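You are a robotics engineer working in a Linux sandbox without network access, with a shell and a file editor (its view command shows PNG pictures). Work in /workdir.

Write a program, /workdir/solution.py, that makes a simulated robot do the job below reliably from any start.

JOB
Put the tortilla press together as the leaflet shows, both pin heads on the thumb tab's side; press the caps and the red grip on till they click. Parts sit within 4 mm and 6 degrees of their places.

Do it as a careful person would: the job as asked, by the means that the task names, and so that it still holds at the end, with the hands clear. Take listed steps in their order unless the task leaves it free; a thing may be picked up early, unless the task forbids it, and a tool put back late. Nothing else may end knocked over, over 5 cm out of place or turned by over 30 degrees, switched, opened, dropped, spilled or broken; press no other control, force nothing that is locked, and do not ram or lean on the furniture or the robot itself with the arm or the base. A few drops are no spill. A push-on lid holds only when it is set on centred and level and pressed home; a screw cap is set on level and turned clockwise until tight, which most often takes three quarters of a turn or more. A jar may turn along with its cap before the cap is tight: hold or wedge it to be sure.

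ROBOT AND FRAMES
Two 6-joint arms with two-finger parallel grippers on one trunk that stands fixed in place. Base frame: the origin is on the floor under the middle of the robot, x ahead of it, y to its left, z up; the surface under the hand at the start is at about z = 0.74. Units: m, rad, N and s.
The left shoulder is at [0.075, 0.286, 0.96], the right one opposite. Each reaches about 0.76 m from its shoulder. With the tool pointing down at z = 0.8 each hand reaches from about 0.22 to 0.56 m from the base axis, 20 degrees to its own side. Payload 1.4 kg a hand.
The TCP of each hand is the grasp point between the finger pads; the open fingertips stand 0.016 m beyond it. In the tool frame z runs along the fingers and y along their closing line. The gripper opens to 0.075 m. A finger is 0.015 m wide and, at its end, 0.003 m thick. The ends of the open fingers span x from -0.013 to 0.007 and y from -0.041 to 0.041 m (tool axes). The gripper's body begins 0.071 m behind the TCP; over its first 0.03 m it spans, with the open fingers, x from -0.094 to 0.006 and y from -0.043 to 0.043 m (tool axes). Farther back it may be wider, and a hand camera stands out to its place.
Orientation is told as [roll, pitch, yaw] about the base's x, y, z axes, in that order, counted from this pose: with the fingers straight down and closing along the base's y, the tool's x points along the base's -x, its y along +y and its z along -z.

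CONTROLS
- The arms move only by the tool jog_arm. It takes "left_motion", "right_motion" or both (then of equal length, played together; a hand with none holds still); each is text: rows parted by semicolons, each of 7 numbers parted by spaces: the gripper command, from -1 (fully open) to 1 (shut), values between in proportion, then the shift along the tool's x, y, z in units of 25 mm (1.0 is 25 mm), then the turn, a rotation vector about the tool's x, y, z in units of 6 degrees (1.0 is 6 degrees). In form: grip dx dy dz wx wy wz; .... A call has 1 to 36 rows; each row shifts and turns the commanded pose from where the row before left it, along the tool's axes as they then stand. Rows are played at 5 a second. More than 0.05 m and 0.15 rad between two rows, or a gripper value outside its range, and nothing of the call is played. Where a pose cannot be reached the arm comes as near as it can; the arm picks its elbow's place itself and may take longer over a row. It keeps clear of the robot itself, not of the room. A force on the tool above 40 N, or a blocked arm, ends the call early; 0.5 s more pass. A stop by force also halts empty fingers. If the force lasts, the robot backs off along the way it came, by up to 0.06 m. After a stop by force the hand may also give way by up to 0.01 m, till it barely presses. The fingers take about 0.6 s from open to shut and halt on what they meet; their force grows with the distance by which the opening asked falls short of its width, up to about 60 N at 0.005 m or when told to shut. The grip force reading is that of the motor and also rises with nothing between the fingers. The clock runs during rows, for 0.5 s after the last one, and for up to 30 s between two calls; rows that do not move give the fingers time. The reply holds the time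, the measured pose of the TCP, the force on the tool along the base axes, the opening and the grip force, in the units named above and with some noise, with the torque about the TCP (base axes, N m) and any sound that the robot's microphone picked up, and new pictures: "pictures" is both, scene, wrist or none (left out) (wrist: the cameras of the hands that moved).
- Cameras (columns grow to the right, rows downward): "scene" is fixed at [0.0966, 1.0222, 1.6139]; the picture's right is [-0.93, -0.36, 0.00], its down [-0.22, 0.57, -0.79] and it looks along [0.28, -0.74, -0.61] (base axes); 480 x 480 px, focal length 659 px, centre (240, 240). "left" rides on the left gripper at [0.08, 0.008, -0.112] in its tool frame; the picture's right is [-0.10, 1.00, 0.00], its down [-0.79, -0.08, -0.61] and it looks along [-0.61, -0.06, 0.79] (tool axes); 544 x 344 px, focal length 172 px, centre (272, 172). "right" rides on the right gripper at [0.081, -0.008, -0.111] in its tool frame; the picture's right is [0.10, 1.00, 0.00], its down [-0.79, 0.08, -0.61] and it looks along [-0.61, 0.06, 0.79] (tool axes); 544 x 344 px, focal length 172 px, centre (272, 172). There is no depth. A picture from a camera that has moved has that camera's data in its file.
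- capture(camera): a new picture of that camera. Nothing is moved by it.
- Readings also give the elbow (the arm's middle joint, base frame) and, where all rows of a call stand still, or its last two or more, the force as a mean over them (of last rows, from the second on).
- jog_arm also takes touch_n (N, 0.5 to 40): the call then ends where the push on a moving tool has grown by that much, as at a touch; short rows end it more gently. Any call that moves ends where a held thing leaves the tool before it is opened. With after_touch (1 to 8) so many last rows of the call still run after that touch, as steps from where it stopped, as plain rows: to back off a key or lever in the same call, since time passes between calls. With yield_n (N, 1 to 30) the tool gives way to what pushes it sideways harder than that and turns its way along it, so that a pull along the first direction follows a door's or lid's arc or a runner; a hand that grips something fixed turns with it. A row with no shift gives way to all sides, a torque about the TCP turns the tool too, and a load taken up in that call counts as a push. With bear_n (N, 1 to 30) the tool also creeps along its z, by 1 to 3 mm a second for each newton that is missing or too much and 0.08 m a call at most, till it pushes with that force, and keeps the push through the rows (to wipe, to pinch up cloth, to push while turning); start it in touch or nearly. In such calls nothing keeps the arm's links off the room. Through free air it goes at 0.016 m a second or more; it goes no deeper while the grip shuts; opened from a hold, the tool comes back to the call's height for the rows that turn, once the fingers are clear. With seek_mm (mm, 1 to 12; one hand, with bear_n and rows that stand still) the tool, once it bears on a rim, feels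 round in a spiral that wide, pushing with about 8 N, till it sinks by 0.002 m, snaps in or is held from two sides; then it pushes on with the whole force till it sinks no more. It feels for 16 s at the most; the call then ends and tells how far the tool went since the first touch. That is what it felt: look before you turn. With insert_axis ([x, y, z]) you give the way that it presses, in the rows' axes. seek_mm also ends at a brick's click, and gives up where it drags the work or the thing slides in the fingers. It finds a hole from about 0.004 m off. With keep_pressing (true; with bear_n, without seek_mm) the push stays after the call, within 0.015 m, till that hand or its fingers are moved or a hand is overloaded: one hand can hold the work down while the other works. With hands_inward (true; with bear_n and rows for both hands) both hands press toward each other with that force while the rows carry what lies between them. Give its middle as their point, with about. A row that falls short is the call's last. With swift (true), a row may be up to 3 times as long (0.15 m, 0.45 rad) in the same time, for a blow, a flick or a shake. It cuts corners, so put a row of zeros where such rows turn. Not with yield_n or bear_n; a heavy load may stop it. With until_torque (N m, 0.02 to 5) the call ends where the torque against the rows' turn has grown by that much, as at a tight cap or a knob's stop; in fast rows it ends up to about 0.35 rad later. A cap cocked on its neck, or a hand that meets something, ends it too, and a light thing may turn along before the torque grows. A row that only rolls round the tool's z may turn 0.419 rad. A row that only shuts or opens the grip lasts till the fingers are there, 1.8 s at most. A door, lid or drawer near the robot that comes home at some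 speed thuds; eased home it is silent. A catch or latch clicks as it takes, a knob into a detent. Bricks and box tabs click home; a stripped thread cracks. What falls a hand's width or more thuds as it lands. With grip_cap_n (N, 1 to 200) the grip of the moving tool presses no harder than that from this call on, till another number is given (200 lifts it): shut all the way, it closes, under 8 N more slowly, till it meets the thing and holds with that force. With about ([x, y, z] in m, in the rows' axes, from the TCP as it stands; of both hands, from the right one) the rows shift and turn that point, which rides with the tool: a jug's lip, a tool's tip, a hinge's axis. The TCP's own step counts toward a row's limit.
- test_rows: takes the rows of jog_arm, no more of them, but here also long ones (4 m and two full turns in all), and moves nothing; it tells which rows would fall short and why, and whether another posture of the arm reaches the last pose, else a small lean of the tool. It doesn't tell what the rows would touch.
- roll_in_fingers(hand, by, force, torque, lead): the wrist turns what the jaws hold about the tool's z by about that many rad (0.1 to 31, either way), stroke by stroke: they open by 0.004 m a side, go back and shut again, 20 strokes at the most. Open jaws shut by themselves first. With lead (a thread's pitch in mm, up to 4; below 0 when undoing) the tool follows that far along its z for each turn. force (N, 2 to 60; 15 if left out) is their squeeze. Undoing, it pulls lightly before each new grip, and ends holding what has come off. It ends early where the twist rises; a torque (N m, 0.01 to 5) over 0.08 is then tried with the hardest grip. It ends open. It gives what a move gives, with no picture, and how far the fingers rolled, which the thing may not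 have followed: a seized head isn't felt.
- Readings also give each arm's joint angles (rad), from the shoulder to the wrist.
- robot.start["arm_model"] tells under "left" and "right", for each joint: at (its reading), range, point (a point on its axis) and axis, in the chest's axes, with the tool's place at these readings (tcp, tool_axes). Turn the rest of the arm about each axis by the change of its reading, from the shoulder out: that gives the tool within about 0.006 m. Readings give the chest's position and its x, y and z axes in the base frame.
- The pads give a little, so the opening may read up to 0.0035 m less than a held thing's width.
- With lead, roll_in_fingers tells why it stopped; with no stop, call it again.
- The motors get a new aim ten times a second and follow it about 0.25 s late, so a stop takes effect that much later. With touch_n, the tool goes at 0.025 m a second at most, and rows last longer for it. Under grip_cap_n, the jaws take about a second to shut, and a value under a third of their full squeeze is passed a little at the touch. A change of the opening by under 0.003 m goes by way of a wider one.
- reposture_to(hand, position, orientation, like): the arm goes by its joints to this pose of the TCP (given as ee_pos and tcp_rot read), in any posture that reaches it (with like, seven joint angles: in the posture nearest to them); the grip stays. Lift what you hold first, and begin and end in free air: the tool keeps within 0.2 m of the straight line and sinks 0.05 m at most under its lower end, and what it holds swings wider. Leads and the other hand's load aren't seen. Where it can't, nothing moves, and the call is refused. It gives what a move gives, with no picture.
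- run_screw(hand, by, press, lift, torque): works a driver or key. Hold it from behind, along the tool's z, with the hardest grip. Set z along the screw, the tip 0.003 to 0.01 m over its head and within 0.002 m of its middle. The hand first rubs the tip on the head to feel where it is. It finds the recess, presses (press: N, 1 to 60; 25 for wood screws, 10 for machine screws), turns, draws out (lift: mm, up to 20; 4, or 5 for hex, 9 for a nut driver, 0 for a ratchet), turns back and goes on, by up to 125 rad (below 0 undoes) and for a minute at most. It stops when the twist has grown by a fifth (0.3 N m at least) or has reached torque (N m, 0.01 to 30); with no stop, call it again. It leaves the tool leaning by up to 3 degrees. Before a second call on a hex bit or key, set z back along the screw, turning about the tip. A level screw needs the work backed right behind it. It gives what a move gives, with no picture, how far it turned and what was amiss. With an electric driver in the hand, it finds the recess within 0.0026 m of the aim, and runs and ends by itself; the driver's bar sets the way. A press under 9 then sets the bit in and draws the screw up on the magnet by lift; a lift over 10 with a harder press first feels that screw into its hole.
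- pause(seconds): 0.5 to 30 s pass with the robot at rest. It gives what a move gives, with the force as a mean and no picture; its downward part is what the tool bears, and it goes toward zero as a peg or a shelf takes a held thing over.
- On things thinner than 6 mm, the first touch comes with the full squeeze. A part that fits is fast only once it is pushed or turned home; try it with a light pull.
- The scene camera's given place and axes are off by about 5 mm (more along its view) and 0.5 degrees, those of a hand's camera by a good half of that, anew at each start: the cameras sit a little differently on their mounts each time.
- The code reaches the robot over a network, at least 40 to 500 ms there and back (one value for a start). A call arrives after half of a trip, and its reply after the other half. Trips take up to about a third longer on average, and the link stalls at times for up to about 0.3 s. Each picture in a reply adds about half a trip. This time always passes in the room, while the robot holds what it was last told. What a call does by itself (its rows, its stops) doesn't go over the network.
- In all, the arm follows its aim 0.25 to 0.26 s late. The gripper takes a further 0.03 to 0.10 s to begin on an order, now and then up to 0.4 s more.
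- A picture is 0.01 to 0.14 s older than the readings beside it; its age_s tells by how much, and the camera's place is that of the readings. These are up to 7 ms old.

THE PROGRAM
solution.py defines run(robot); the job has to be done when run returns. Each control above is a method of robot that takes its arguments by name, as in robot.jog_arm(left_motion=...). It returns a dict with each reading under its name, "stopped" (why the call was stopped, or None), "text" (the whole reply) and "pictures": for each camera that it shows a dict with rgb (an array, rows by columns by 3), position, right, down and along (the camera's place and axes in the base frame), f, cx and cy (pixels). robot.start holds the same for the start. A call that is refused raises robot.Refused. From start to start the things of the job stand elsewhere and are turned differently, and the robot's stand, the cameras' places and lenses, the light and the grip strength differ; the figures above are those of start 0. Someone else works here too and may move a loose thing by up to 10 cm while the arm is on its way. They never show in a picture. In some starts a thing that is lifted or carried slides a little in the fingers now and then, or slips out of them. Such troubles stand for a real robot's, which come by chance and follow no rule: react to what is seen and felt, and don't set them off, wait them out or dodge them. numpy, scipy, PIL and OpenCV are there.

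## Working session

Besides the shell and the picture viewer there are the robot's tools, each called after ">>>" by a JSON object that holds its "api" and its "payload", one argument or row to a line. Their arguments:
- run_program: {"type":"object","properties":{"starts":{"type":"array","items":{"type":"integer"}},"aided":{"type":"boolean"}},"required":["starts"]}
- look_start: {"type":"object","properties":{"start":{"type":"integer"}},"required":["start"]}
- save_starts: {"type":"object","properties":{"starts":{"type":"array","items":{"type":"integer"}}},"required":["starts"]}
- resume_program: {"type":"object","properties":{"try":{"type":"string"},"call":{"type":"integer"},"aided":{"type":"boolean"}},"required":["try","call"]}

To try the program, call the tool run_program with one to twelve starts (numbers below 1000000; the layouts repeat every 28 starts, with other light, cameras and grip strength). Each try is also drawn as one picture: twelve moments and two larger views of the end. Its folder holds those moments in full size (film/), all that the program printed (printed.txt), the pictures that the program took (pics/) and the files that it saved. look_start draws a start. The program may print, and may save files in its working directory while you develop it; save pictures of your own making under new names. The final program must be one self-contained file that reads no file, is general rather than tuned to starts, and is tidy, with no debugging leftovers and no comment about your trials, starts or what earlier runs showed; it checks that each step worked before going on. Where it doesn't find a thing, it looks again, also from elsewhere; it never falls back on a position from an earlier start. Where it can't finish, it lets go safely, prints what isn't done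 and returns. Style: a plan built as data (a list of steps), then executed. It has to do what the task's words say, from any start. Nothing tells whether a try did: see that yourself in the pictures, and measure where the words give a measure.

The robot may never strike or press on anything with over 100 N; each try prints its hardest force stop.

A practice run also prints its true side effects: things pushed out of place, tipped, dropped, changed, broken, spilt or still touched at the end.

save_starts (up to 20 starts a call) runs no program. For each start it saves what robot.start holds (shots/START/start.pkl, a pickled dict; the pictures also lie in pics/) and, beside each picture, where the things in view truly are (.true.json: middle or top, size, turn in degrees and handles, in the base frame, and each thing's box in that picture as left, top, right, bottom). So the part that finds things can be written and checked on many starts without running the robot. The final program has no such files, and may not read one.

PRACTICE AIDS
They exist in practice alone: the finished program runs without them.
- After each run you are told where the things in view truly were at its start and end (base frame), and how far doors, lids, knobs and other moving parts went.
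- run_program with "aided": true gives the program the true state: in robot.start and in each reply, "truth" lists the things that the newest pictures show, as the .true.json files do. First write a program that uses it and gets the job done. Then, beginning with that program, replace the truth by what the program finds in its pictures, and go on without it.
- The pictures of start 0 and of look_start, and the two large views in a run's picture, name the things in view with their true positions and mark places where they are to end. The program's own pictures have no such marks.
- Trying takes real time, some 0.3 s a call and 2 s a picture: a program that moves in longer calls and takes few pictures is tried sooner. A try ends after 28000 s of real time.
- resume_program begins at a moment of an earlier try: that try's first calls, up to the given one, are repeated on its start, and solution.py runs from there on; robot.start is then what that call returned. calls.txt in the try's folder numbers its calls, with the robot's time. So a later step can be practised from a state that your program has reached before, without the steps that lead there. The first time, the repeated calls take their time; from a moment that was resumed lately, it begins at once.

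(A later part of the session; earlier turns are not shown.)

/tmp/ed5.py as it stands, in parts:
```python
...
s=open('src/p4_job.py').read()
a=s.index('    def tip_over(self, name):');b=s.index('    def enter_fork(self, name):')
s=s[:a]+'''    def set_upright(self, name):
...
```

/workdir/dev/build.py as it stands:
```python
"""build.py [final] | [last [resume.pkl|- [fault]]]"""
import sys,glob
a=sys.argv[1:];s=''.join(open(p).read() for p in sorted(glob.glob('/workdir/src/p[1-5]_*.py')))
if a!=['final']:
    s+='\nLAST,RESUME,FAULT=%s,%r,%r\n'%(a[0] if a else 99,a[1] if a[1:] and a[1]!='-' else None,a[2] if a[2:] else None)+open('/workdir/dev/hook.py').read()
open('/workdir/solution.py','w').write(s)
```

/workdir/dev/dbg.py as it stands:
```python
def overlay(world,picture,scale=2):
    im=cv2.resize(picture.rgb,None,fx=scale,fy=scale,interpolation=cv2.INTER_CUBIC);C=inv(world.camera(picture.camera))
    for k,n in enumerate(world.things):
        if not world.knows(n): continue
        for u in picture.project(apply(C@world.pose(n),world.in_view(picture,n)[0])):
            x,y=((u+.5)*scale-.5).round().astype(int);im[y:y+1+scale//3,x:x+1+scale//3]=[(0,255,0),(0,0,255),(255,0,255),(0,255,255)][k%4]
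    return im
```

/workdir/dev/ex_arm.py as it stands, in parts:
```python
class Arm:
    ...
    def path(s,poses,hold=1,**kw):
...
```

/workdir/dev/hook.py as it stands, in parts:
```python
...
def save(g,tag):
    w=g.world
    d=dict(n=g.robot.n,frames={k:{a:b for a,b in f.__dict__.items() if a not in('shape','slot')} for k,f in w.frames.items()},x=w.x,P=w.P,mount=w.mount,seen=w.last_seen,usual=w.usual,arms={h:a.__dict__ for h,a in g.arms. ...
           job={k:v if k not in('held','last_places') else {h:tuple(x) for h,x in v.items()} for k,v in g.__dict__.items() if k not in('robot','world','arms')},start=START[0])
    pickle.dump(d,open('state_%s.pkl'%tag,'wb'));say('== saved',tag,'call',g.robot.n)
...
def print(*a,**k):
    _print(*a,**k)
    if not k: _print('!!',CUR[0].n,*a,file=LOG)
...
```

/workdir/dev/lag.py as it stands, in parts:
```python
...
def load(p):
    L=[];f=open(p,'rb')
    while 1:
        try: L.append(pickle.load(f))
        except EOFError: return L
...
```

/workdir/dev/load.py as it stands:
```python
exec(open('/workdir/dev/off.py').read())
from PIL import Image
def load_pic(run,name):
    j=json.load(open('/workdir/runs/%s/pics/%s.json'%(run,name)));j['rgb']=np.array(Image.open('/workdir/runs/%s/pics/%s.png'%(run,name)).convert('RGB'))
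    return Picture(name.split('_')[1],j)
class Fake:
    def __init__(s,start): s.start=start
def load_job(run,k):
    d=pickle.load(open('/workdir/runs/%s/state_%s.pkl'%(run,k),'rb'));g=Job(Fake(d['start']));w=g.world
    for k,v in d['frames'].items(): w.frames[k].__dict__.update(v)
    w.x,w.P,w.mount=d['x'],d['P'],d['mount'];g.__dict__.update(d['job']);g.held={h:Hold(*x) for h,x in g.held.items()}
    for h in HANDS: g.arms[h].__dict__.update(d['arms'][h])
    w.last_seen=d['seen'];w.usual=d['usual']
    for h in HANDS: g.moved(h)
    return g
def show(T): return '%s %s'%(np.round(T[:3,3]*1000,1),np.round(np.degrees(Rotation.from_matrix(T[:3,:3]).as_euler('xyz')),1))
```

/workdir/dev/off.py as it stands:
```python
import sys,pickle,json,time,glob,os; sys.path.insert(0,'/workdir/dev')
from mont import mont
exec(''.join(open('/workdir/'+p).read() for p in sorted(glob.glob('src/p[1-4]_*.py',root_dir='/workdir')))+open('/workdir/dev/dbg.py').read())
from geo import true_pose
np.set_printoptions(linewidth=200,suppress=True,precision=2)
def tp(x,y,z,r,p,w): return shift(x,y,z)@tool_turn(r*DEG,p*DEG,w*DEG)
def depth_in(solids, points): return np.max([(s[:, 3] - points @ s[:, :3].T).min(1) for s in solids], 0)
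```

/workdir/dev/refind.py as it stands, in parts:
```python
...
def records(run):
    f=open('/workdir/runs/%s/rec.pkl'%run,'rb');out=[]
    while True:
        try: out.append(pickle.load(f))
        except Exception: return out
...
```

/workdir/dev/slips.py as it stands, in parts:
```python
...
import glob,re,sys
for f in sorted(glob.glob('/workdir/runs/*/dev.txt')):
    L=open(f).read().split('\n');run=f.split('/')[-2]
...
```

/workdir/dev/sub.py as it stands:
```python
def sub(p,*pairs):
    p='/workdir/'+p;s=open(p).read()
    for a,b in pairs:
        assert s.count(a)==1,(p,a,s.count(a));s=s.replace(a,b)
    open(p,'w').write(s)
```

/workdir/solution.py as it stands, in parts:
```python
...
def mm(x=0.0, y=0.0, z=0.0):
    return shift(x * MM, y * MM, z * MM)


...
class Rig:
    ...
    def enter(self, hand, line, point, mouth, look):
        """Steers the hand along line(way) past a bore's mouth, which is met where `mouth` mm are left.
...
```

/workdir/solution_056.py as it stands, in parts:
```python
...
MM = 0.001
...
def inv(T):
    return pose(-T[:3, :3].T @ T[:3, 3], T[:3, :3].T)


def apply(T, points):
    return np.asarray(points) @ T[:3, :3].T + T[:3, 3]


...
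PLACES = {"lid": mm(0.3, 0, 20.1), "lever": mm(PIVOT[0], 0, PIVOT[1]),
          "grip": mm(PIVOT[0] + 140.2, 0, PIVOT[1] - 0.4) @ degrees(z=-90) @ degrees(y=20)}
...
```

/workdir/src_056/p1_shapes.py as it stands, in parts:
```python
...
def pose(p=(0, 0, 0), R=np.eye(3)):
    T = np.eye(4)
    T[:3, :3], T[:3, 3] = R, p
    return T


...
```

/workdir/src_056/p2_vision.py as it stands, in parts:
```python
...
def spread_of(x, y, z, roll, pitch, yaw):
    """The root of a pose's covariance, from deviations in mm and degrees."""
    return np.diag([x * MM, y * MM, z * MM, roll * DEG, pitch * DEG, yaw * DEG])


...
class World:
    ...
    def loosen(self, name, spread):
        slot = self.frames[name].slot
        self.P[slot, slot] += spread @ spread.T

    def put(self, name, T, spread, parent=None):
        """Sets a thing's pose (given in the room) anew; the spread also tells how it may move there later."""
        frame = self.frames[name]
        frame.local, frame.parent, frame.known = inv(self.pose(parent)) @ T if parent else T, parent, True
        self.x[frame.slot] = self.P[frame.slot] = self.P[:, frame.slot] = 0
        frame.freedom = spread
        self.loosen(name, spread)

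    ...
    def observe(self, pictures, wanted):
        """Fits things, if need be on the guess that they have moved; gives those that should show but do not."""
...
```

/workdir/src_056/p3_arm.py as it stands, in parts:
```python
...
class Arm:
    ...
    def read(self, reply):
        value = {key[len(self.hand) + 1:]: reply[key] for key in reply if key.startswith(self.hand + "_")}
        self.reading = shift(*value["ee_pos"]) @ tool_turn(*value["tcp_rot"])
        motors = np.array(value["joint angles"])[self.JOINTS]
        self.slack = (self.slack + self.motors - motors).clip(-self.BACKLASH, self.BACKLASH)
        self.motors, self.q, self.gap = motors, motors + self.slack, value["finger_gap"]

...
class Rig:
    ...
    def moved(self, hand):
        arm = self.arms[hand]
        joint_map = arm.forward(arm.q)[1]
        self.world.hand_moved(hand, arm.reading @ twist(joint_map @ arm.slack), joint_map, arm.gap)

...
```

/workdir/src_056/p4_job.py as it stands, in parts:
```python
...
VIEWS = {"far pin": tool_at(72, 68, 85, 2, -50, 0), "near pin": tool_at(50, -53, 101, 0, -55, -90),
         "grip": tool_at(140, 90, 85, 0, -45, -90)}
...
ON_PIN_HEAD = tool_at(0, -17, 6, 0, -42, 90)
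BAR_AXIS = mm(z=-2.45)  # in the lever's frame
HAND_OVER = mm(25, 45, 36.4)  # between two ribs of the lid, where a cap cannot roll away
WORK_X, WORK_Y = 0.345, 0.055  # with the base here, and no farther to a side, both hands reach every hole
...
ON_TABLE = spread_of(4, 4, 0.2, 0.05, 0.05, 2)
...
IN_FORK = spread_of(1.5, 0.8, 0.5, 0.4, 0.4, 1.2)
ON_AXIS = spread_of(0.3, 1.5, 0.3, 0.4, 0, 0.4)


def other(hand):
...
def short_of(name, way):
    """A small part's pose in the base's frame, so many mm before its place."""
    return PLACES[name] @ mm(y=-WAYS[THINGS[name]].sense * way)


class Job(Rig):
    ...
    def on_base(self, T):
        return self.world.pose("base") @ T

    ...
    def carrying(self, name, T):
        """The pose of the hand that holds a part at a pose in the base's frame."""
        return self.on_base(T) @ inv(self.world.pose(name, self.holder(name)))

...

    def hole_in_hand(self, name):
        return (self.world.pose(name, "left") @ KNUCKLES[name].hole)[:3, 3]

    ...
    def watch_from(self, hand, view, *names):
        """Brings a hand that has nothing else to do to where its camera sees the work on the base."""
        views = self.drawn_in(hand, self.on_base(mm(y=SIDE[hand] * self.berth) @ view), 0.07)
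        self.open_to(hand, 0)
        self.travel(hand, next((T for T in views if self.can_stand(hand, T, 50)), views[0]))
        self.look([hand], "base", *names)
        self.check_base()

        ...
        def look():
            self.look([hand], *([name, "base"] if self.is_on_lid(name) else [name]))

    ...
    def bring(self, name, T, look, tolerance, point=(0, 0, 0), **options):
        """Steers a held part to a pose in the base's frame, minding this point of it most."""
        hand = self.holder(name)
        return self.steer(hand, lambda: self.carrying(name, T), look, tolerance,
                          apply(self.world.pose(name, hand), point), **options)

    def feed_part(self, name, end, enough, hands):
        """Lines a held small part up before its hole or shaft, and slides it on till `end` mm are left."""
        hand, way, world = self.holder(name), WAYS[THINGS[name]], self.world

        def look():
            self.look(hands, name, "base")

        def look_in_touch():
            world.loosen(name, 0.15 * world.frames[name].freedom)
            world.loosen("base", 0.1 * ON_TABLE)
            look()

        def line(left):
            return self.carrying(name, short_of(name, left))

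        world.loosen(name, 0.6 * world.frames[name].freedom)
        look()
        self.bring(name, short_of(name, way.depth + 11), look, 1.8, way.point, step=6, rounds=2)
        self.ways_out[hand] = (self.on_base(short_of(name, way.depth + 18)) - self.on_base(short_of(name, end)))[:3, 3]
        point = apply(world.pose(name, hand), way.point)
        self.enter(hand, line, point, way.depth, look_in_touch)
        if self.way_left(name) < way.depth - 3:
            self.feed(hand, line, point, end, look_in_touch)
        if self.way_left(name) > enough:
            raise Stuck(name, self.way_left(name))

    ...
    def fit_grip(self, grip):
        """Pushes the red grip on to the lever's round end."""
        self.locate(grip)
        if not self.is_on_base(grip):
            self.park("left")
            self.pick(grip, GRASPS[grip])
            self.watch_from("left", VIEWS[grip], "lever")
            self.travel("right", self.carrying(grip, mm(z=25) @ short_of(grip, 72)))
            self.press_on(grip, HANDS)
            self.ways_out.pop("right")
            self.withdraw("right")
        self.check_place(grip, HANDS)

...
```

```bash
cd /workdir && L=$(grep -n '^> enter' runs/054_start11217/dev.txt | tail -2 | head -1 | cut -d: -f1); sed -n "$((L-14)),$((L+24))p" runs/054_start11217/dev.txt | cut -c1-330; ls runs/054_start11217 | head -30
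```

```text
619 jog_ r p[ 615.4 -132.3  767.9] gap 20.5 F[-1.1, -0.8, 5.9]
620 jog_ r p[ 616.1 -131.   769.3] gap 20.5 F[3.7, 0.8, 2.1]
621 jog_ r p[ 612.2 -132.   817.7] gap 20.5 F[-0.7, 0.0, -3.2]
   622 look r0.0/0.0 grip 0.93 H[10.5  0.2  9.5] [159.6  -0.  -90. ] x1
623 jog_ l p[291.4 425.2 925.7] gap 0.0 F[1.4, 0.8, -0.7]
624 jog_ l p[477.3 150.7 824.5] gap 0.0 F[0.7, 0.5, 1.3]
   625 look l3.2/1.0 base 0.65 [348.3  53.1 741. ] [ 0.2 -0.   1.1] | lever 0.70 ~[1.2 3.5 1.1] [ 2.5  0.3 -0.6] x2
626 jog_ r p[461.8  54.7 840.1] gap 20.5 F[1.1, 0.0, 2.1]
> press_on grip
   628 look l0.9/0.4 r2.6/1.2 grip 0.82/0.84 ~[-11.7  73.3  31.5] [-0.  -1.  -0.5] H[10.7  0.2  8.5] [159.9   0.  -90. ] | base 0.67/0.68 [348.   52.9 741. ] [ 0.2 -0.   1.2] x2
> steer right 1.8
629 jog_ r p[455.2  54.4 807.8] gap 20.5 F[0.8, -0.9, 2.3]
   631 look l0.4/0.2 r1.9/0.6 grip 0.84/0.80 ~[ 0.5 66.2  1.1] [0.3 0.5 0.1] H[10.7  0.2  8.4] [159.6   0.  -89.9] | base 0.72/0.64 [348.   52.9 741. ] [ 0.2 -0.   1.2] x2
< steer 1.6
> enter right 54.2
632 jog_ r p[454.8  55.1 807.3] gap 20.5 F[-2.7, -1.5, 0.6]
633 jog_ r p[452.1  53.6 807.2] gap 20.5 F[1.3, 0.4, -1.0]
   635 look l0.2/0.1 r0.3/0.3 grip 0.84/0.81 ~[ 2.  62.1 -0.3] [-0.3 -0.1 -0.1] H[10.7  0.2  8.4] [159.4   0.  -89.9] | base 0.71/0.67 [348.   52.9 741. ] [ 0.2 -0.   1.2] x1
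636 jog_ r p[450.   53.9 805.7] gap 20.5 F[6.1, 3.6, -0.8]
637 jog_ r p[447.4  54.3 805.8] gap 20.5 F[5.2, 3.6, -1.5]
   639 look l0.1/0.0 r0.8/0.3 grip 0.72/0.79 ~[ 2.  57.2 -2. ] [ 0.1 -0.1 -0. ] H[10.7  0.2  8.4] [159.2   0.  -89.9] | base 0.70/0.67 [348.   52.9 741. ] [ 0.2 -0.   1.2] x2
640 jog_ r p[445.7  54.3 805.9] gap 20.5 F[6.8, 4.0, -1.9]
641 jog_ r p[445.8  54.4 805.9] gap 20.5 F[4.8, 1.3, -3.0]
   643 look l0.2/0.0 r0.2/0.1 grip 0.78/0.81 ~[ 1.9 55.5 -1.9] [ 0.1 -0.3 -0.1] H[10.7  0.2  8.4] [159.1   0.  -89.9] | base 0.71/0.68 [348.   52.9 741. ] [ 0.2 -0.   1.2] x1
644 jog_ r p[445.1  55.7 806.9] gap 20.5 F[7.1, 3.2, -1.8]
645 jog_ r p[445.   55.5 807. ] gap 20.5 F[5.4, 1.6, -2.3]
   647 look l0.2/0.1 r0.6/0.0 grip 0.79/0.83 ~[ 0.7 55.4 -1.3] [ 0.3 -0.   0.1] H[10.6  0.2  8.3] [159.    0.  -89.9] | base 0.71/0.71 [348.   52.9 741. ] [ 0.2 -0.   1.2] x1
648 jog_ r p[444.6  55.7 807.2] gap 20.5 F[6.3, 2.1, -1.8]
649 jog_ r p[444.4  55.7 807.4] gap 20.5 F[8.9, 3.2, -1.0]
   651 look l0.1/0.0 r0.2/0.0 grip 0.76/0.83 ~[ 0.5 55.4 -1. ] [0.5 0.1 0.2] H[10.6  0.2  8.3] [159.    0.1 -89.9] | base 0.69/0.68 [348.   52.8 741. ] [ 0.2 -0.   1.2] x1
652 jog_ r p[444.4  55.8 807.8] gap 20.5 F[4.4, 1.0, -1.4]
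653 jog_ r p[444.   56.  807.7] gap 20.5 F[6.2, 2.9, -2.6]
   655 look l0.2/0.0 r0.4/0.1 grip 0.77/0.83 ~[-0.  55.4 -0.6] [0.4 0.2 0.2] H[10.6  0.2  8.3] [159.    0.1 -89.8] | base 0.69/0.69 [348.   52.8 741. ] [ 0.2 -0.   1.2] x1
656 jog_ r p[445.7  56.1 804.6] gap 20.5 F[-5.0, -4.4, 1.0]
   658 look l0.1/0.1 r0.4/0.1 grip 0.78/0.87 ~[-0.2 55.6 -2.8] [-0.4  0.   0.4] H[10.7  0.2  8.3] [159.    0.1 -89.8] | base 0.70/0.68 [348.   52.9 741. ] [ 0.2 -0.   1.2] x1
659 jog_ r p[445.7  54.9 805.8] gap 20.5 F[6.1, 3.5, -1.0]
660 jog_ r p[445.3  54.8 805.9] gap 20.5 F[2.0, 0.9, -2.1]
   662 look l0.2/0.0 r0.5/0.1 grip 0.79/0.80 ~[ 1.4 55.6 -2.1] [ 0.4 -0.2  0.1] H[10.6  0.2  8.3] [159.    0.1 -89.8] | base 0.70/0.69 [348.   52.9 741. ] [ 0.2 -0.   1.2] x2
663 jog_ r p[444.9  55.1 806.4] gap 20.5 F[5.3, 2.2, -2.5]
calls.txt
dev.txt
film
film.png
ov
pics
printed.txt
rec.pkl
solution.py
state_1.pkl
state_10.pkl
state_2.pkl
state_3.pkl
state_4.pkl
state_5.pkl
state_6.pkl
state_7.pkl
state_8.pkl
state_9.pkl
```

```bash
cd /workdir && cat > dev/tip.py <<'EOF'
import sys,glob,pickle,numpy as np
sys.path.insert(0,'/workdir');import solution_056 as S
from solution_056 import *
np.set_printoptions(precision=1,suppress=True,linewidth=200)
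out=[]
for run in [r for a in sys.argv[1:] for r in sorted(glob.glob('/workdir/runs/%s*'%a))]:
    f=open(run+'/rec.pkl','rb');L=[]
    while 1:
        try: r=pickle.load(f)
        except Exception: break
        if r[0]=='look' and all(k in r[3] for k in('grip','lever','base')): L.append(r)
    rows=[]
    for _,n,cams,P in L:
        G=inv(PLACES['grip'])@inv(P['base'])@P['grip']
        g=(inv(P['base'])@P['grip'])[:3,3]*1000
        if abs(G[1,3])<0.075 and np.hypot(G[0,3],G[2,3])<0.008:
            Lv=inv(P['base'])@P['lever'];way=G[1,3]*1000
            rod=apply(Lv,[(140.2+min(way,54))*MM,0,-1.2*MM])*1000
            rows.append([way,g[1],g[2]-56.0,rod[1],rod[2]-56.0])
    if not rows: continue
    rows=np.array(rows);pre=rows[rows[:,0]>53];post=rows[(rows[:,0]<50)&(rows[:,0]>20)]
    if len(pre) and len(post):
        print(run[-14:],'n',len(pre),'rod tip first',pre[0,3:],'last',pre[-1,3:],'| inside: grip',post[:,1:3].mean(0),'rod',post[:,3:].mean(0),'diff',(post[:,1:3]-post[:,3:]).mean(0))
        out.append(np.r_[len(pre),pre[0,3:],pre[-1,3:],post[:,1:3].mean(0),post[:,3:].mean(0)])
out=np.array(out);print(out.mean(0),out.std(0));np.set_printoptions(precision=2);print(np.corrcoef(out.T)[0],np.corrcoef(out.T)[5],np.corrcoef(out.T)[6])
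EOF
OMP_NUM_THREADS=1 python3 dev/tip.py 052 053 054
```

```text
/052_start5612 n 3 rod tip first [ 1.9 -0.3] last [ 1.9 -0.3] | inside: grip [-0.6 -0.2] rod [ 1.7 -0.2] diff [-2.3  0.1]
/052_start5613 n 5 rod tip first [ 1.6 -1.2] last [ 1.7 -1.1] | inside: grip [-0.6 -0.6] rod [ 1.5 -1.2] diff [-2.   0.6]
/052_start5614 n 5 rod tip first [-6.8 -2.1] last [-6.7 -2. ] | inside: grip [-0. -0.] rod [-6.1 -2.1] diff [6.1 2. ]
/052_start5615 n 9 rod tip first [ 0.8 -2.9] last [ 0.8 -2.7] | inside: grip [-0.6 -0.1] rod [ 0.8 -2.4] diff [-1.4  2.3]
/052_start5616 n 6 rod tip first [ 1.  -1.4] last [ 1.1 -1.2] | inside: grip [ 1.1 -0.7] rod [ 1.1 -1.2] diff [-0.1  0.5]
/052_start5617 n 8 rod tip first [ 1.6 -1.6] last [ 1.6 -1.4] | inside: grip [ 0.8 -0.4] rod [ 1.7 -1.4] diff [-0.9  1. ]
/052_start5618 n 2 rod tip first [-0.2 -0.5] last [-0.2 -0.5] | inside: grip [-1.2 -0.5] rod [-0.1 -0.4] diff [-1.1 -0.2]
/052_start5619 n 4 rod tip first [-0.6 -1. ] last [-0.5 -0.9] | inside: grip [-0.1  0.3] rod [-0.4 -1. ] diff [0.2 1.3]
/052_start5620 n 16 rod tip first [ 2.  -1.3] last [ 2.2 -1. ] | inside: grip [ 0.2 -0.5] rod [ 2. -1.] diff [-1.9  0.6]
/052_start5621 n 8 rod tip first [ 0.5 -1.4] last [ 0.5 -1.2] | inside: grip [ 2.4 -0.4] rod [ 0.5 -1.3] diff [1.9 0.9]
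/052_start5622 n 17 rod tip first [ 1.2 -1.4] last [ 1.1 -1.1] | inside: grip [-0.7 -0.7] rod [ 1.  -1.2] diff [-1.8  0.5]
/052_start5623 n 5 rod tip first [ 0.3 -1.6] last [ 0.5 -1.7] | inside: grip [-0.4 -0.2] rod [ 0.4 -1.7] diff [-0.8  1.5]
/053_start5624 n 2 rod tip first [ 0.6 -0.2] last [ 0.6 -0.2] | inside: grip [-0.6 -0.1] rod [ 0.5 -0.2] diff [-1.1  0.1]
/053_start5625 n 3 rod tip first [-0.5 -1.5] last [-0.6 -1.4] | inside: grip [-1.7 -0.5] rod [-0.4 -1.4] diff [-1.2  0.8]
/053_start5626 n 3 rod tip first [-0.7 -1.4] last [-0.9 -1.4] | inside: grip [ 0.6 -0.8] rod [-0.5 -1.3] diff [1.1 0.5]
/053_start5627 n 11 rod tip first [ 0.1 -1.3] last [ 0.2 -1.2] | inside: grip [-0.5 -0.4] rod [ 0.2 -1.3] diff [-0.7  0.9]
/053_start8401 n 4 rod tip first [ 0.7 -1.1] last [ 0.9 -1.1] | inside: grip [ 0.8 -0.4] rod [ 1.  -1.2] diff [-0.1  0.8]
/053_start8405 n 4 rod tip first [-6.2 -2.2] last [-6.1 -2.2] | inside: grip [-1.2 -0.1] rod [-5.7 -2.2] diff [4.5 2. ]
/053_start8407 n 4 rod tip first [-0.2 -1.2] last [-0.3 -1.1] | inside: grip [-0.8 -0.3] rod [-0.3 -1.1] diff [-0.5  0.9]
/053_start8409 n 5 rod tip first [1.4 0.2] last [1.4 0.2] | inside: grip [-0.6 -0. ] rod [1.4 0.2] diff [-2.  -0.2]
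/053_start8411 n 7 rod tip first [1.3 0. ] last [1.3 0. ] | inside: grip [0.8 0. ] rod [1.3 0. ] diff [-0.5  0. ]
/053_start8413 n 5 rod tip first [-0.9 -1.2] last [-0.9 -1.1] | inside: grip [-0.2 -0.3] rod [-0.6 -1.1] diff [0.4 0.8]
/053_start8415 n 5 rod tip first [-2.7 -2. ] last [-2.8 -2.1] | inside: grip [-2. -1.] rod [-2.5 -2.1] diff [0.4 1.1]
054_start11200 n 4 rod tip first [-0.9 -1.1] last [-0.9 -1.1] | inside: grip [-0.8 -1.1] rod [-0.7 -1.1] diff [-0.1  0. ]
054_start11203 n 5 rod tip first [ 1.9 -0.1] last [ 1.9 -0.1] | inside: grip [-0.3 -0.7] rod [ 1.9 -0.1] diff [-2.2 -0.6]
054_start11204 n 4 rod tip first [-1.4 -1.4] last [-1.2 -1.3] | inside: grip [-1.4 -0.6] rod [-1.1 -1.4] diff [-0.3  0.8]
054_start11211 n 3 rod tip first [-0.1 -1.1] last [-0.2 -0.9] | inside: grip [-0.4 -0.5] rod [-0.2 -1. ] diff [-0.2  0.4]
054_start11212 n 5 rod tip first [ 2.1 -0.2] last [ 2.1 -0.2] | inside: grip [ 1.2 -0.3] rod [ 1.9 -0.3] diff [-0.7 -0.1]
054_start11217 n 28 rod tip first [ 1.5 -0.8] last [ 1.5 -0.8] | inside: grip [-0.1 -0.5] rod [ 1.7 -0.7] diff [-1.7  0.3]
054_start11218 n 7 rod tip first [ 1.5 -1.4] last [ 1.6 -1. ] | inside: grip [ 0.1 -0.6] rod [ 1.6 -1. ] diff [-1.5  0.5]
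054_start11219 n 4 rod tip first [-0.7 -1.2] last [-0.5 -1.1] | inside: grip [ 1.1 -0.4] rod [-0.5 -1.2] diff [1.5 0.9]
054_start11222 n 5 rod tip first [1.9 0.1] last [1.9 0. ] | inside: grip [ 0.  -0.3] rod [ 1.8 -0. ] diff [-1.8 -0.2]
054_start11223 n 2 rod tip first [ 3.2 -0.2] last [ 3.2 -0.2] | inside: grip [-0.1 -0.5] rod [ 3.2 -0.2] diff [-3.3 -0.3]
/054_start8403 n 6 rod tip first [ 0.8 -1.2] last [ 0.7 -1. ] | inside: grip [ 0.4 -0.4] rod [ 0.6 -1. ] diff [-0.2  0.5]
[ 6.3  0.2 -1.1  0.2 -1.  -0.2 -0.4  0.3 -1. ] [5.  2.1 0.7 2.1 0.7 0.9 0.3 1.9 0.6]
[ 1.    0.22 -0.11  0.22 -0.08  0.13 -0.07  0.23 -0.08] [0.13 0.32 0.15 0.33 0.2  1.   0.16 0.33 0.18] [-0.07 -0.11  0.13 -0.1   0.11  0.16  1.   -0.11  0.12]
```

```bash
cd /workdir && cat dev/refind.py | head -40; cat dev/dbg.py | head -30; ls runs/054_start11217/pics | sort -n | tail -12 | tr '\n' ' '; tail -4 runs/054_start11217/dev.txt | cut -c1-120; grep -n ' look ' runs/054_start11217/dev.txt | tail -2 | cut -c1-100
```

```text
"""refind.py RUN:call:name ...  offline search on a saved picture"""
exec(open('/workdir/dev/load.py').read())
import re
def records(run):
    f=open('/workdir/runs/%s/rec.pkl'%run,'rb');out=[]
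    while True:
        try: out.append(pickle.load(f))
        except Exception: return out
def at_call(run,call):
    ks=[(int(k),int(n)) for k,n in re.findall(r'== saved (\d+) call (\d+)',open('/workdir/runs/%s/dev.txt'%run).read()) if int(n)<call]
    g=load_job(run,max(ks,key=lambda a:a[1])[0]);w=g.world
    for r in records(run):
        if r[1]<call and r[0]=='play': a=g.arms[r[2]];a.q,a.reading,a.gap=r[6:9];a.slack=np.zeros(6)
        if r[1]<call and r[0]=='look': last=r[3]
    for h in HANDS: g.moved(h)
    caps=[int(l.split()[0]) for l in open('/workdir/runs/%s/calls.txt'%run) if 'capture' in l]
    names=sorted((os.path.basename(f)[:-4] for f in glob.glob('/workdir/runs/%s/pics/*.png'%run) if '/000_' not in f),key=lambda s:int(s.split('_')[0]))
    assert len(caps)==len(names),(len(caps),len(names));p=load_pic(run,names[caps.index(call)])
    g.arms[p.camera].reading=p.given_pose@g.arms[p.camera].tool_in_camera;g.moved(p.camera)
    return g,p,last
_fit=World.fit
def fit(w,pictures,names):
    T=w.pose(names[0]);r=_fit(w,pictures,names)
    if VERB: print('   try',show(T),'->',show(w.pose(names[0])),['%.2f'%v for v in r.values()])
    return r
World.fit=fit
VERB=os.environ.get('V')
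if __name__=='__main__':
    ims=[]
    for a in sys.argv[1:]:
        run,call,name=a.split(':');g,p,last=at_call(run,int(call));w=g.world
        T=last.get(name,w.pose(name));g.forget(name);g.last_places[name]=Place(T,None,'left');t=time.time();g.search(p,name)
        print(a,w.knows(name),show(w.pose(name)),'%.0fs'%(time.time()-t))
        f='/tmp/rf%d.png'%len(ims);Image.fromarray(overlay(w,p)).save(f);ims.append(f)
    print(' '.join(ims))
def overlay(world,picture,scale=2):
    im=cv2.resize(picture.rgb,None,fx=scale,fy=scale,interpolation=cv2.INTER_CUBIC);C=inv(world.camera(picture.camera))
    for k,n in enumerate(world.things):
        if not world.knows(n): continue
        for u in picture.project(apply(C@world.pose(n),world.in_view(picture,n)[0])):
            x,y=((u+.5)*scale-.5).round().astype(int);im[y:y+1+scale//3,x:x+1+scale//3]=[(0,255,0),(0,0,255),(255,0,255),(0,255,255)][k%4]
    return im
843_left.json 843_left.png 844_right.json 844_right.png 845_left.json 845_left.png 846_right.json 846_right.png 855_left.json 855_left.png 856_right.json 856_right.png 803 jog_ r p[ 301.9 -424.8  931.5] gap 39.3 F[1.5, -0.5, 1.8]
804 jog_ l p[292.8 426.8 932.9] gap 0.0 F[-0.7, -1.2, 0.6]
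== saved 10 call 804
!! 804 The press is put together.
803:   787 look l0.0/0.0 r0.1/0.0 grip 0.78/0.80 ~[ 0.7  1.1 -0.6] [-0.4 -0.1  0. ] H[11.   0.2  7.7
813:   796 look l0.3/0.1 r0.9/0.2 grip 0.84/0.86 ~[ 0.1 -0.5 -0.3] [-0.1 -0.  -0.1] | base 0.67/0.78
```

```bash
cd /workdir && cat dev/load.py | head -30; cat > dev/relever.py <<'EOF'
"""offline: refit the lever with its play during the grip's entry"""
__name__='x';exec(open('/workdir/dev/refind.py').read())
ims=[]
for run in sys.argv[1:]:
    run=os.path.basename(glob.glob('/workdir/runs/*'+run)[0]);R=records(run)
    n0=[int(n) for k,n in re.findall(r'== saved (\d+) call (\d+)',open('/workdir/runs/%s/dev.txt'%run).read()) if k=='8'][-1]
    g=load_job(run,8);w=g.world
    caps=[int(l.split()[0]) for l in open('/workdir/runs/%s/calls.txt'%run) if 'capture' in l]
    names=sorted((os.path.basename(f)[:-4] for f in glob.glob('/workdir/runs/%s/pics/*.png'%run) if '/000_' not in f),key=lambda s:int(s.split('_')[0]))
    first,out,k=True,[],0
    for r in R:
        if r[1]<=n0: continue
        if r[0]=='play': a=g.arms[r[2]];a.q,a.reading,a.gap=r[6:9];a.slack=np.zeros(6);g.moved(r[2]);continue
        if len(r[2])<2 or 'grip' not in r[3]: continue
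        ps=[load_pic(run,names[caps.index(r[1]-1+j)]) for j in range(2)]
        for p in ps: g.arms[p.camera].reading=p.given_pose@g.arms[p.camera].tool_in_camera;g.moved(p.camera)
        if first:
            w.put('grip',w.pose('right')@inv(r[3]['right'])@r[3]['grip'],spread_of(.5,1,.5,1,0,.3),'right')
            w.put('lever',w.pose('base')@PLACES['lever'],spread_of(0.3,0.5,0.3,0.3,0.3,1.0),'base');first=False
        else: w.loosen('grip',0.15*w.frames['grip'].freedom);w.loosen('base',0.1*ON_TABLE);w.loosen('lever',spread_of(0,0.1,0,0,0.03,0.15))
        w.observe(ps,['grip','base'])
        G=w.pose('grip','base');way=(inv(PLACES['grip'])@G)[1,3]*1000
        rod=apply(w.pose('lever','base'),[(140.2+min(way,54))*MM,0,-1.2*MM])*1000
        out.append('%.0f:g(%.1f %.1f)r(%.1f %.1f)'%(way,G[1,3]*1000,G[2,3]*1000-56,rod[1],rod[2]-56));k+=1
        if k==3: Image.fromarray(overlay(w,ps[1],4)[300:760,900:1300]).save('/tmp/rl_%s.png'%run[-5:])
        if way<25 or k>9: break
    print(run[-10:],*out,flush=True)
EOF
(OMP_NUM_THREADS=1 python3 dev/relever.py 054_start11217 052_start5620 052_start5622 053_start5627 052_start5615 052_start5617 > /tmp/r1.txt 2>&1 & OMP_NUM_THREADS=1 python3 dev/relever.py 052_start5614 053_start8405 053_start8407 052_start5621 053_start8415 054_start11223 052_start5618 > /tmp/r2.txt 2>&1; wait); cat /tmp/r1.txt /tmp/r2.txt
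```

```text
exec(open('/workdir/dev/off.py').read())
from PIL import Image
def load_pic(run,name):
    j=json.load(open('/workdir/runs/%s/pics/%s.json'%(run,name)));j['rgb']=np.array(Image.open('/workdir/runs/%s/pics/%s.png'%(run,name)).convert('RGB'))
    return Picture(name.split('_')[1],j)
class Fake:
    def __init__(s,start): s.start=start
def load_job(run,k):
    d=pickle.load(open('/workdir/runs/%s/state_%s.pkl'%(run,k),'rb'));g=Job(Fake(d['start']));w=g.world
    for k,v in d['frames'].items(): w.frames[k].__dict__.update(v)
    w.x,w.P,w.mount=d['x'],d['P'],d['mount'];g.__dict__.update(d['job']);g.held={h:Hold(*x) for h,x in g.held.items()}
    for h in HANDS: g.arms[h].__dict__.update(d['arms'][h])
    w.last_seen=d['seen'];w.usual=d['usual']
    for h in HANDS: g.moved(h)
    return g
def show(T): return '%s %s'%(np.round(T[:3,3]*1000,1),np.round(np.degrees(Rotation.from_matrix(T[:3,:3]).as_euler('xyz')),1))
start11217 74:g(0.3 31.4)r(-0.1 -1.2) 67:g(-0.2 -0.0)r(-0.0 -1.1) 63:g(-1.2 -1.9)r(0.0 -1.0) 58:g(-0.7 -3.4)r(-0.1 -0.9) 56:g(-0.6 -3.2)r(-0.0 -0.9) 56:g(0.1 -2.2)r(0.5 -0.9) 56:g(0.2 -1.7)r(0.8 -0.9) 56:g(0.6 -1.2)r(1.1 -0.8) 56:g(1.5 -3.3)r(1.5 -0.8) 56:g(-0.2 -2.9)r(1.0 -0.9)
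_start5620 74:g(0.7 30.4)r(1.8 -0.9) 67:g(0.5 0.1)r(1.7 -0.9) 63:g(0.6 -1.6)r(1.8 -0.9) 67:g(0.2 2.9)r(1.8 -0.8) 59:g(-3.7 -3.4)r(1.8 -0.9) 56:g(-0.8 -0.9)r(2.1 -0.8) 56:g(-1.8 0.4)r(1.7 -0.6) 56:g(-1.2 1.0)r(2.0 -0.6) 56:g(0.6 0.6)r(2.5 -0.5) 56:g(-0.1 0.4)r(2.7 -0.4)
_start5622 77:g(-1.4 29.9)r(1.2 -1.2) 66:g(0.2 1.9)r(1.2 -1.2) 65:g(-0.2 -0.7)r(1.3 -1.1) 58:g(-1.2 -2.7)r(1.5 -1.1) 56:g(-0.9 0.0)r(2.1 -1.0) 55:g(-0.4 2.1)r(2.9 -0.9) 56:g(1.6 0.9)r(3.2 -0.8) 56:g(0.8 0.1)r(3.4 -0.7) 56:g(3.3 -2.9)r(3.7 -0.7) 56:g(-0.2 -2.2)r(3.4 -0.7)
_start5627 73:g(-2.9 28.5)r(0.2 -1.1) 66:g(-1.7 2.1)r(0.1 -1.1) 65:g(0.4 -1.3)r(0.0 -1.0) 58:g(-2.8 -2.9)r(0.0 -1.0) 57:g(0.5 -1.7)r(0.8 -1.1) 57:g(0.9 -0.5)r(1.8 -1.1) 57:g(0.2 -0.9)r(2.0 -1.0) 57:g(0.3 -0.8)r(2.0 -0.9) 57:g(1.3 -2.6)r(2.2 -1.0) 57:g(0.8 -1.9)r(1.9 -0.9)
_start5615 73:g(1.3 31.1)r(-0.3 -0.8) 66:g(1.5 -0.0)r(-0.7 -0.5) 63:g(-0.7 -2.0)r(-0.7 -0.5) 64:g(0.8 1.6)r(-0.8 -0.4) 60:g(-3.1 -3.1)r(-0.8 -0.4) 57:g(-1.6 -2.6)r(-0.0 -0.5) 57:g(0.7 0.4)r(-0.1 -0.4) 57:g(0.8 0.5)r(-0.2 -0.4) 57:g(0.5 0.0)r(-0.2 -0.4) 57:g(0.9 -2.1)r(0.1 -0.5)
_start5617 74:g(-1.5 30.8)r(1.5 -1.2) 65:g(-0.5 2.6)r(1.4 -1.2) 64:g(1.2 -0.6)r(1.4 -1.2) 61:g(-0.3 -3.2)r(1.4 -1.2) 56:g(-1.0 -2.9)r(1.5 -1.1) 55:g(-1.3 -0.9)r(1.4 -1.1) 55:g(-0.7 0.3)r(1.8 -1.0) 55:g(-0.3 -0.8)r(2.0 -1.0) 54:g(2.7 -1.0)r(2.4 -1.0) 51:g(1.9 -0.7)r(2.3 -1.1)
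_start5614 71:g(0.5 32.4)r(-1.5 -0.9) 65:g(0.1 -1.4)r(-1.5 -0.8) 64:g(-0.8 -3.8)r(-1.7 -0.8) 66:g(1.2 -2.4)r(-1.8 -0.7) 59:g(-1.8 -4.9)r(-2.0 -0.7) 54:g(0.3 -1.9)r(-1.0 -0.8) 45:g(0.2 0.0)r(-0.2 -0.9) 32:g(-0.5 -0.7)r(-0.1 -0.9) 24:g(-0.2 -0.6)r(0.1 -1.0)
_start8405 77:g(-1.3 30.4)r(-1.0 -1.0) 67:g(-1.9 1.0)r(-0.9 -1.0) 65:g(-0.6 -1.3)r(-1.0 -1.0) 64:g(-1.2 -3.5)r(-0.9 -1.0) 57:g(0.0 -1.0)r(-1.1 -1.0) 48:g(-0.5 -0.0)r(-1.0 -1.0) 36:g(-1.3 -0.6)r(-0.8 -1.0) 25:g(-1.9 -0.5)r(-0.9 -1.0) 13:g(-1.7 -0.5)r(-0.8 -1.1)
_start8407 72:g(-0.8 30.6)r(-0.1 -1.1) 67:g(-1.4 1.4)r(-0.2 -1.1) 64:g(0.2 -1.9)r(-0.4 -1.0) 59:g(-2.6 -3.7)r(-0.5 -1.0) 56:g(0.8 -0.7)r(-0.2 -1.0) 46:g(0.6 -1.2)r(-0.1 -1.0) 36:g(-1.0 -0.3)r(-0.1 -1.0) 29:g(-0.8 -0.3)r(-0.0 -1.0) 21:g(-0.8 -0.4)r(0.2 -1.1)
_start5621 78:g(1.7 31.4)r(0.4 -1.4) 66:g(-2.5 1.9)r(0.5 -1.4) 66:g(0.3 -2.8)r(0.4 -1.3) 65:g(-0.4 2.8)r(0.3 -1.3) 60:g(-0.8 -1.2)r(0.4 -1.3) 56:g(-0.7 -3.8)r(0.5 -1.3) 55:g(-0.7 1.2)r(1.4 -1.2) 55:g(0.5 1.1)r(2.4 -1.2) 55:g(1.1 0.9)r(3.1 -1.1) 28:g(3.3 -0.4)r(3.2 -1.2)
_start8415 72:g(-1.5 29.0)r(-0.4 -1.4) 65:g(2.4 1.1)r(-0.5 -1.4) 65:g(0.9 -3.0)r(-0.7 -1.3) 66:g(-0.1 -3.3)r(-0.8 -1.3) 62:g(-1.9 -4.3)r(-0.9 -1.2) 55:g(0.2 -0.1)r(-0.4 -1.2) 50:g(0.3 -0.2)r(-0.0 -1.3) 36:g(-1.8 -0.6)r(-0.5 -1.3) 23:g(-2.4 -0.6)r(-0.9 -1.3)
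start11223 77:g(0.4 31.0)r(1.0 -1.3) 65:g(-0.3 -1.7)r(1.0 -1.1) 59:g(0.3 -3.2)r(0.5 -1.2) 53:g(-0.8 -0.8)r(0.1 -1.3) 48:g(0.6 -0.8)r(0.2 -1.2) 33:g(-0.2 -0.4)r(0.2 -1.2) 21:g(-0.4 -0.4)r(0.3 -1.3)
_start5618 78:g(1.1 30.6)r(-0.3 -1.3) 64:g(0.2 0.7)r(-0.2 -1.4) 58:g(-1.3 -3.1)r(-0.2 -1.5) 49:g(-2.4 0.2)r(-0.4 -1.5) 34:g(-0.8 -0.5)r(-0.4 -1.6) 22:g(-1.3 -0.8)r(-0.5 -1.6)
```

```bash
cd /workdir && cat dev/sub.py && python3 - <<'EOF'
exec(open('dev/sub.py').read())
sub('src/p4_job.py',
('''BAR_AXIS = mm(z=-2.45)  # in the lever's frame
''','''BAR_AXIS, LEVER_TIP = mm(z=-2.45), mm(194.4, 0, -1.2)  # in the lever's frame
'''),
('''ON_AXIS = spread_of(0.3, 1.5, 0.3, 0.4, 0, 0.4)
''','''ON_AXIS = spread_of(0.3, 1.5, 0.3, 0.4, 0, 0.4)
ON_PIVOT = spread_of(0.2, 0.5, 0.2, 0.2, 0.2, 1)
'''),
('''    def hole_in_hand(self, name):
''','''    def swing(self, name):
        """The move that takes the grip to where the lever's play in its fork has put its tip; none for other parts."""
        if name != "grip":
            return np.eye(4)
        return mm(y=np.clip((self.world.pose("lever", "base") @ LEVER_TIP)[1, 3] / MM, -4, 4))

    def hole_in_hand(self, name):
'''),
('''            world.loosen("base", 0.1 * ON_TABLE)
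            look()

        def line(left):
            return self.carrying(name, short_of(name, left))

''','''            world.loosen("base", 0.1 * ON_TABLE)
            if name == "grip":
                world.loosen("lever", 0.25 * ON_PIVOT)
            look()

        def line(left):
            return self.carrying(name, short_of(name, left))

        def line_to_mouth(left):
            return self.carrying(name, self.swing(name) @ short_of(name, left))

'''),
('''        self.bring(name, short_of(name, way.depth + 11), look, 1.8, way.point, step=6, rounds=2)
''','''        self.bring(name, self.swing(name) @ short_of(name, way.depth + 11), look, 1.8, way.point, step=6, rounds=2)
'''),
('''        self.enter(hand, line, point, way.depth, look_in_touch)
''','''        self.enter(hand, line_to_mouth, point, way.depth, look_in_touch)
'''),
('''            self.watch_from("left", VIEWS[grip], "lever")
''','''            self.world.put("lever", self.on_base(PLACES["lever"]), ON_PIVOT, "base")
            self.watch_from("left", VIEWS[grip], "lever")
'''))
EOF
python3 dev/build.py final && python3 dev/lint.py && OMP_NUM_THREADS=1 python3 dev/mock.py 3 | tail -3 && diff solution.py solution_056.py; python3 dev/build.py 99 && tail -3 solution.py && grep -n '^LAST\|^RESUME\|^FAULT\|LAST *=\|FAULT *=' solution.py
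```

```text
def sub(p,*pairs):
    p='/workdir/'+p;s=open(p).read()
    for a,b in pairs:
        assert s.count(a)==1,(p,a,s.count(a));s=s.replace(a,b)
    open(p,'w').write(s)
1852 lines; longest 139
The press is put together.
601 calls 5 s
1186c1186
< BAR_AXIS, LEVER_TIP = mm(z=-2.45), mm(194.4, 0, -1.2)  # in the lever's frame
---
> BAR_AXIS = mm(z=-2.45)  # in the lever's frame
1201d1200
< ON_PIVOT = spread_of(0.2, 0.5, 0.2, 0.2, 0.2, 1)
1258,1263d1256
<     def swing(self, name):
<         """The move that takes the grip to where the lever's play in its fork has put its tip; none for other parts."""
<         if name != "grip":
<             return np.eye(4)
<         return mm(y=np.clip((self.world.pose("lever", "base") @ LEVER_TIP)[1, 3] / MM, -4, 4))
< 
1480,1481d1472
<             if name == "grip":
<                 world.loosen("lever", 0.25 * ON_PIVOT)
1487,1489d1477
<         def line_to_mouth(left):
<             return self.carrying(name, self.swing(name) @ short_of(name, left))
< 
1492c1480
<         self.bring(name, self.swing(name) @ short_of(name, way.depth + 11), look, 1.8, way.point, step=6, rounds=2)
---
>         self.bring(name, short_of(name, way.depth + 11), look, 1.8, way.point, step=6, rounds=2)
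1495c1483
<         self.enter(hand, line_to_mouth, point, way.depth, look_in_touch)
---
>         self.enter(hand, line, point, way.depth, look_in_touch)
1757d1744
<             self.world.put("lever", self.on_base(PLACES["lever"]), ON_PIVOT, "base")
    try: _run(robot)
    except SystemExit: _print('dev time limit')
    except Exception: say(traceback.format_exc());raise
1854:LAST,RESUME,FAULT=99,None,None
```

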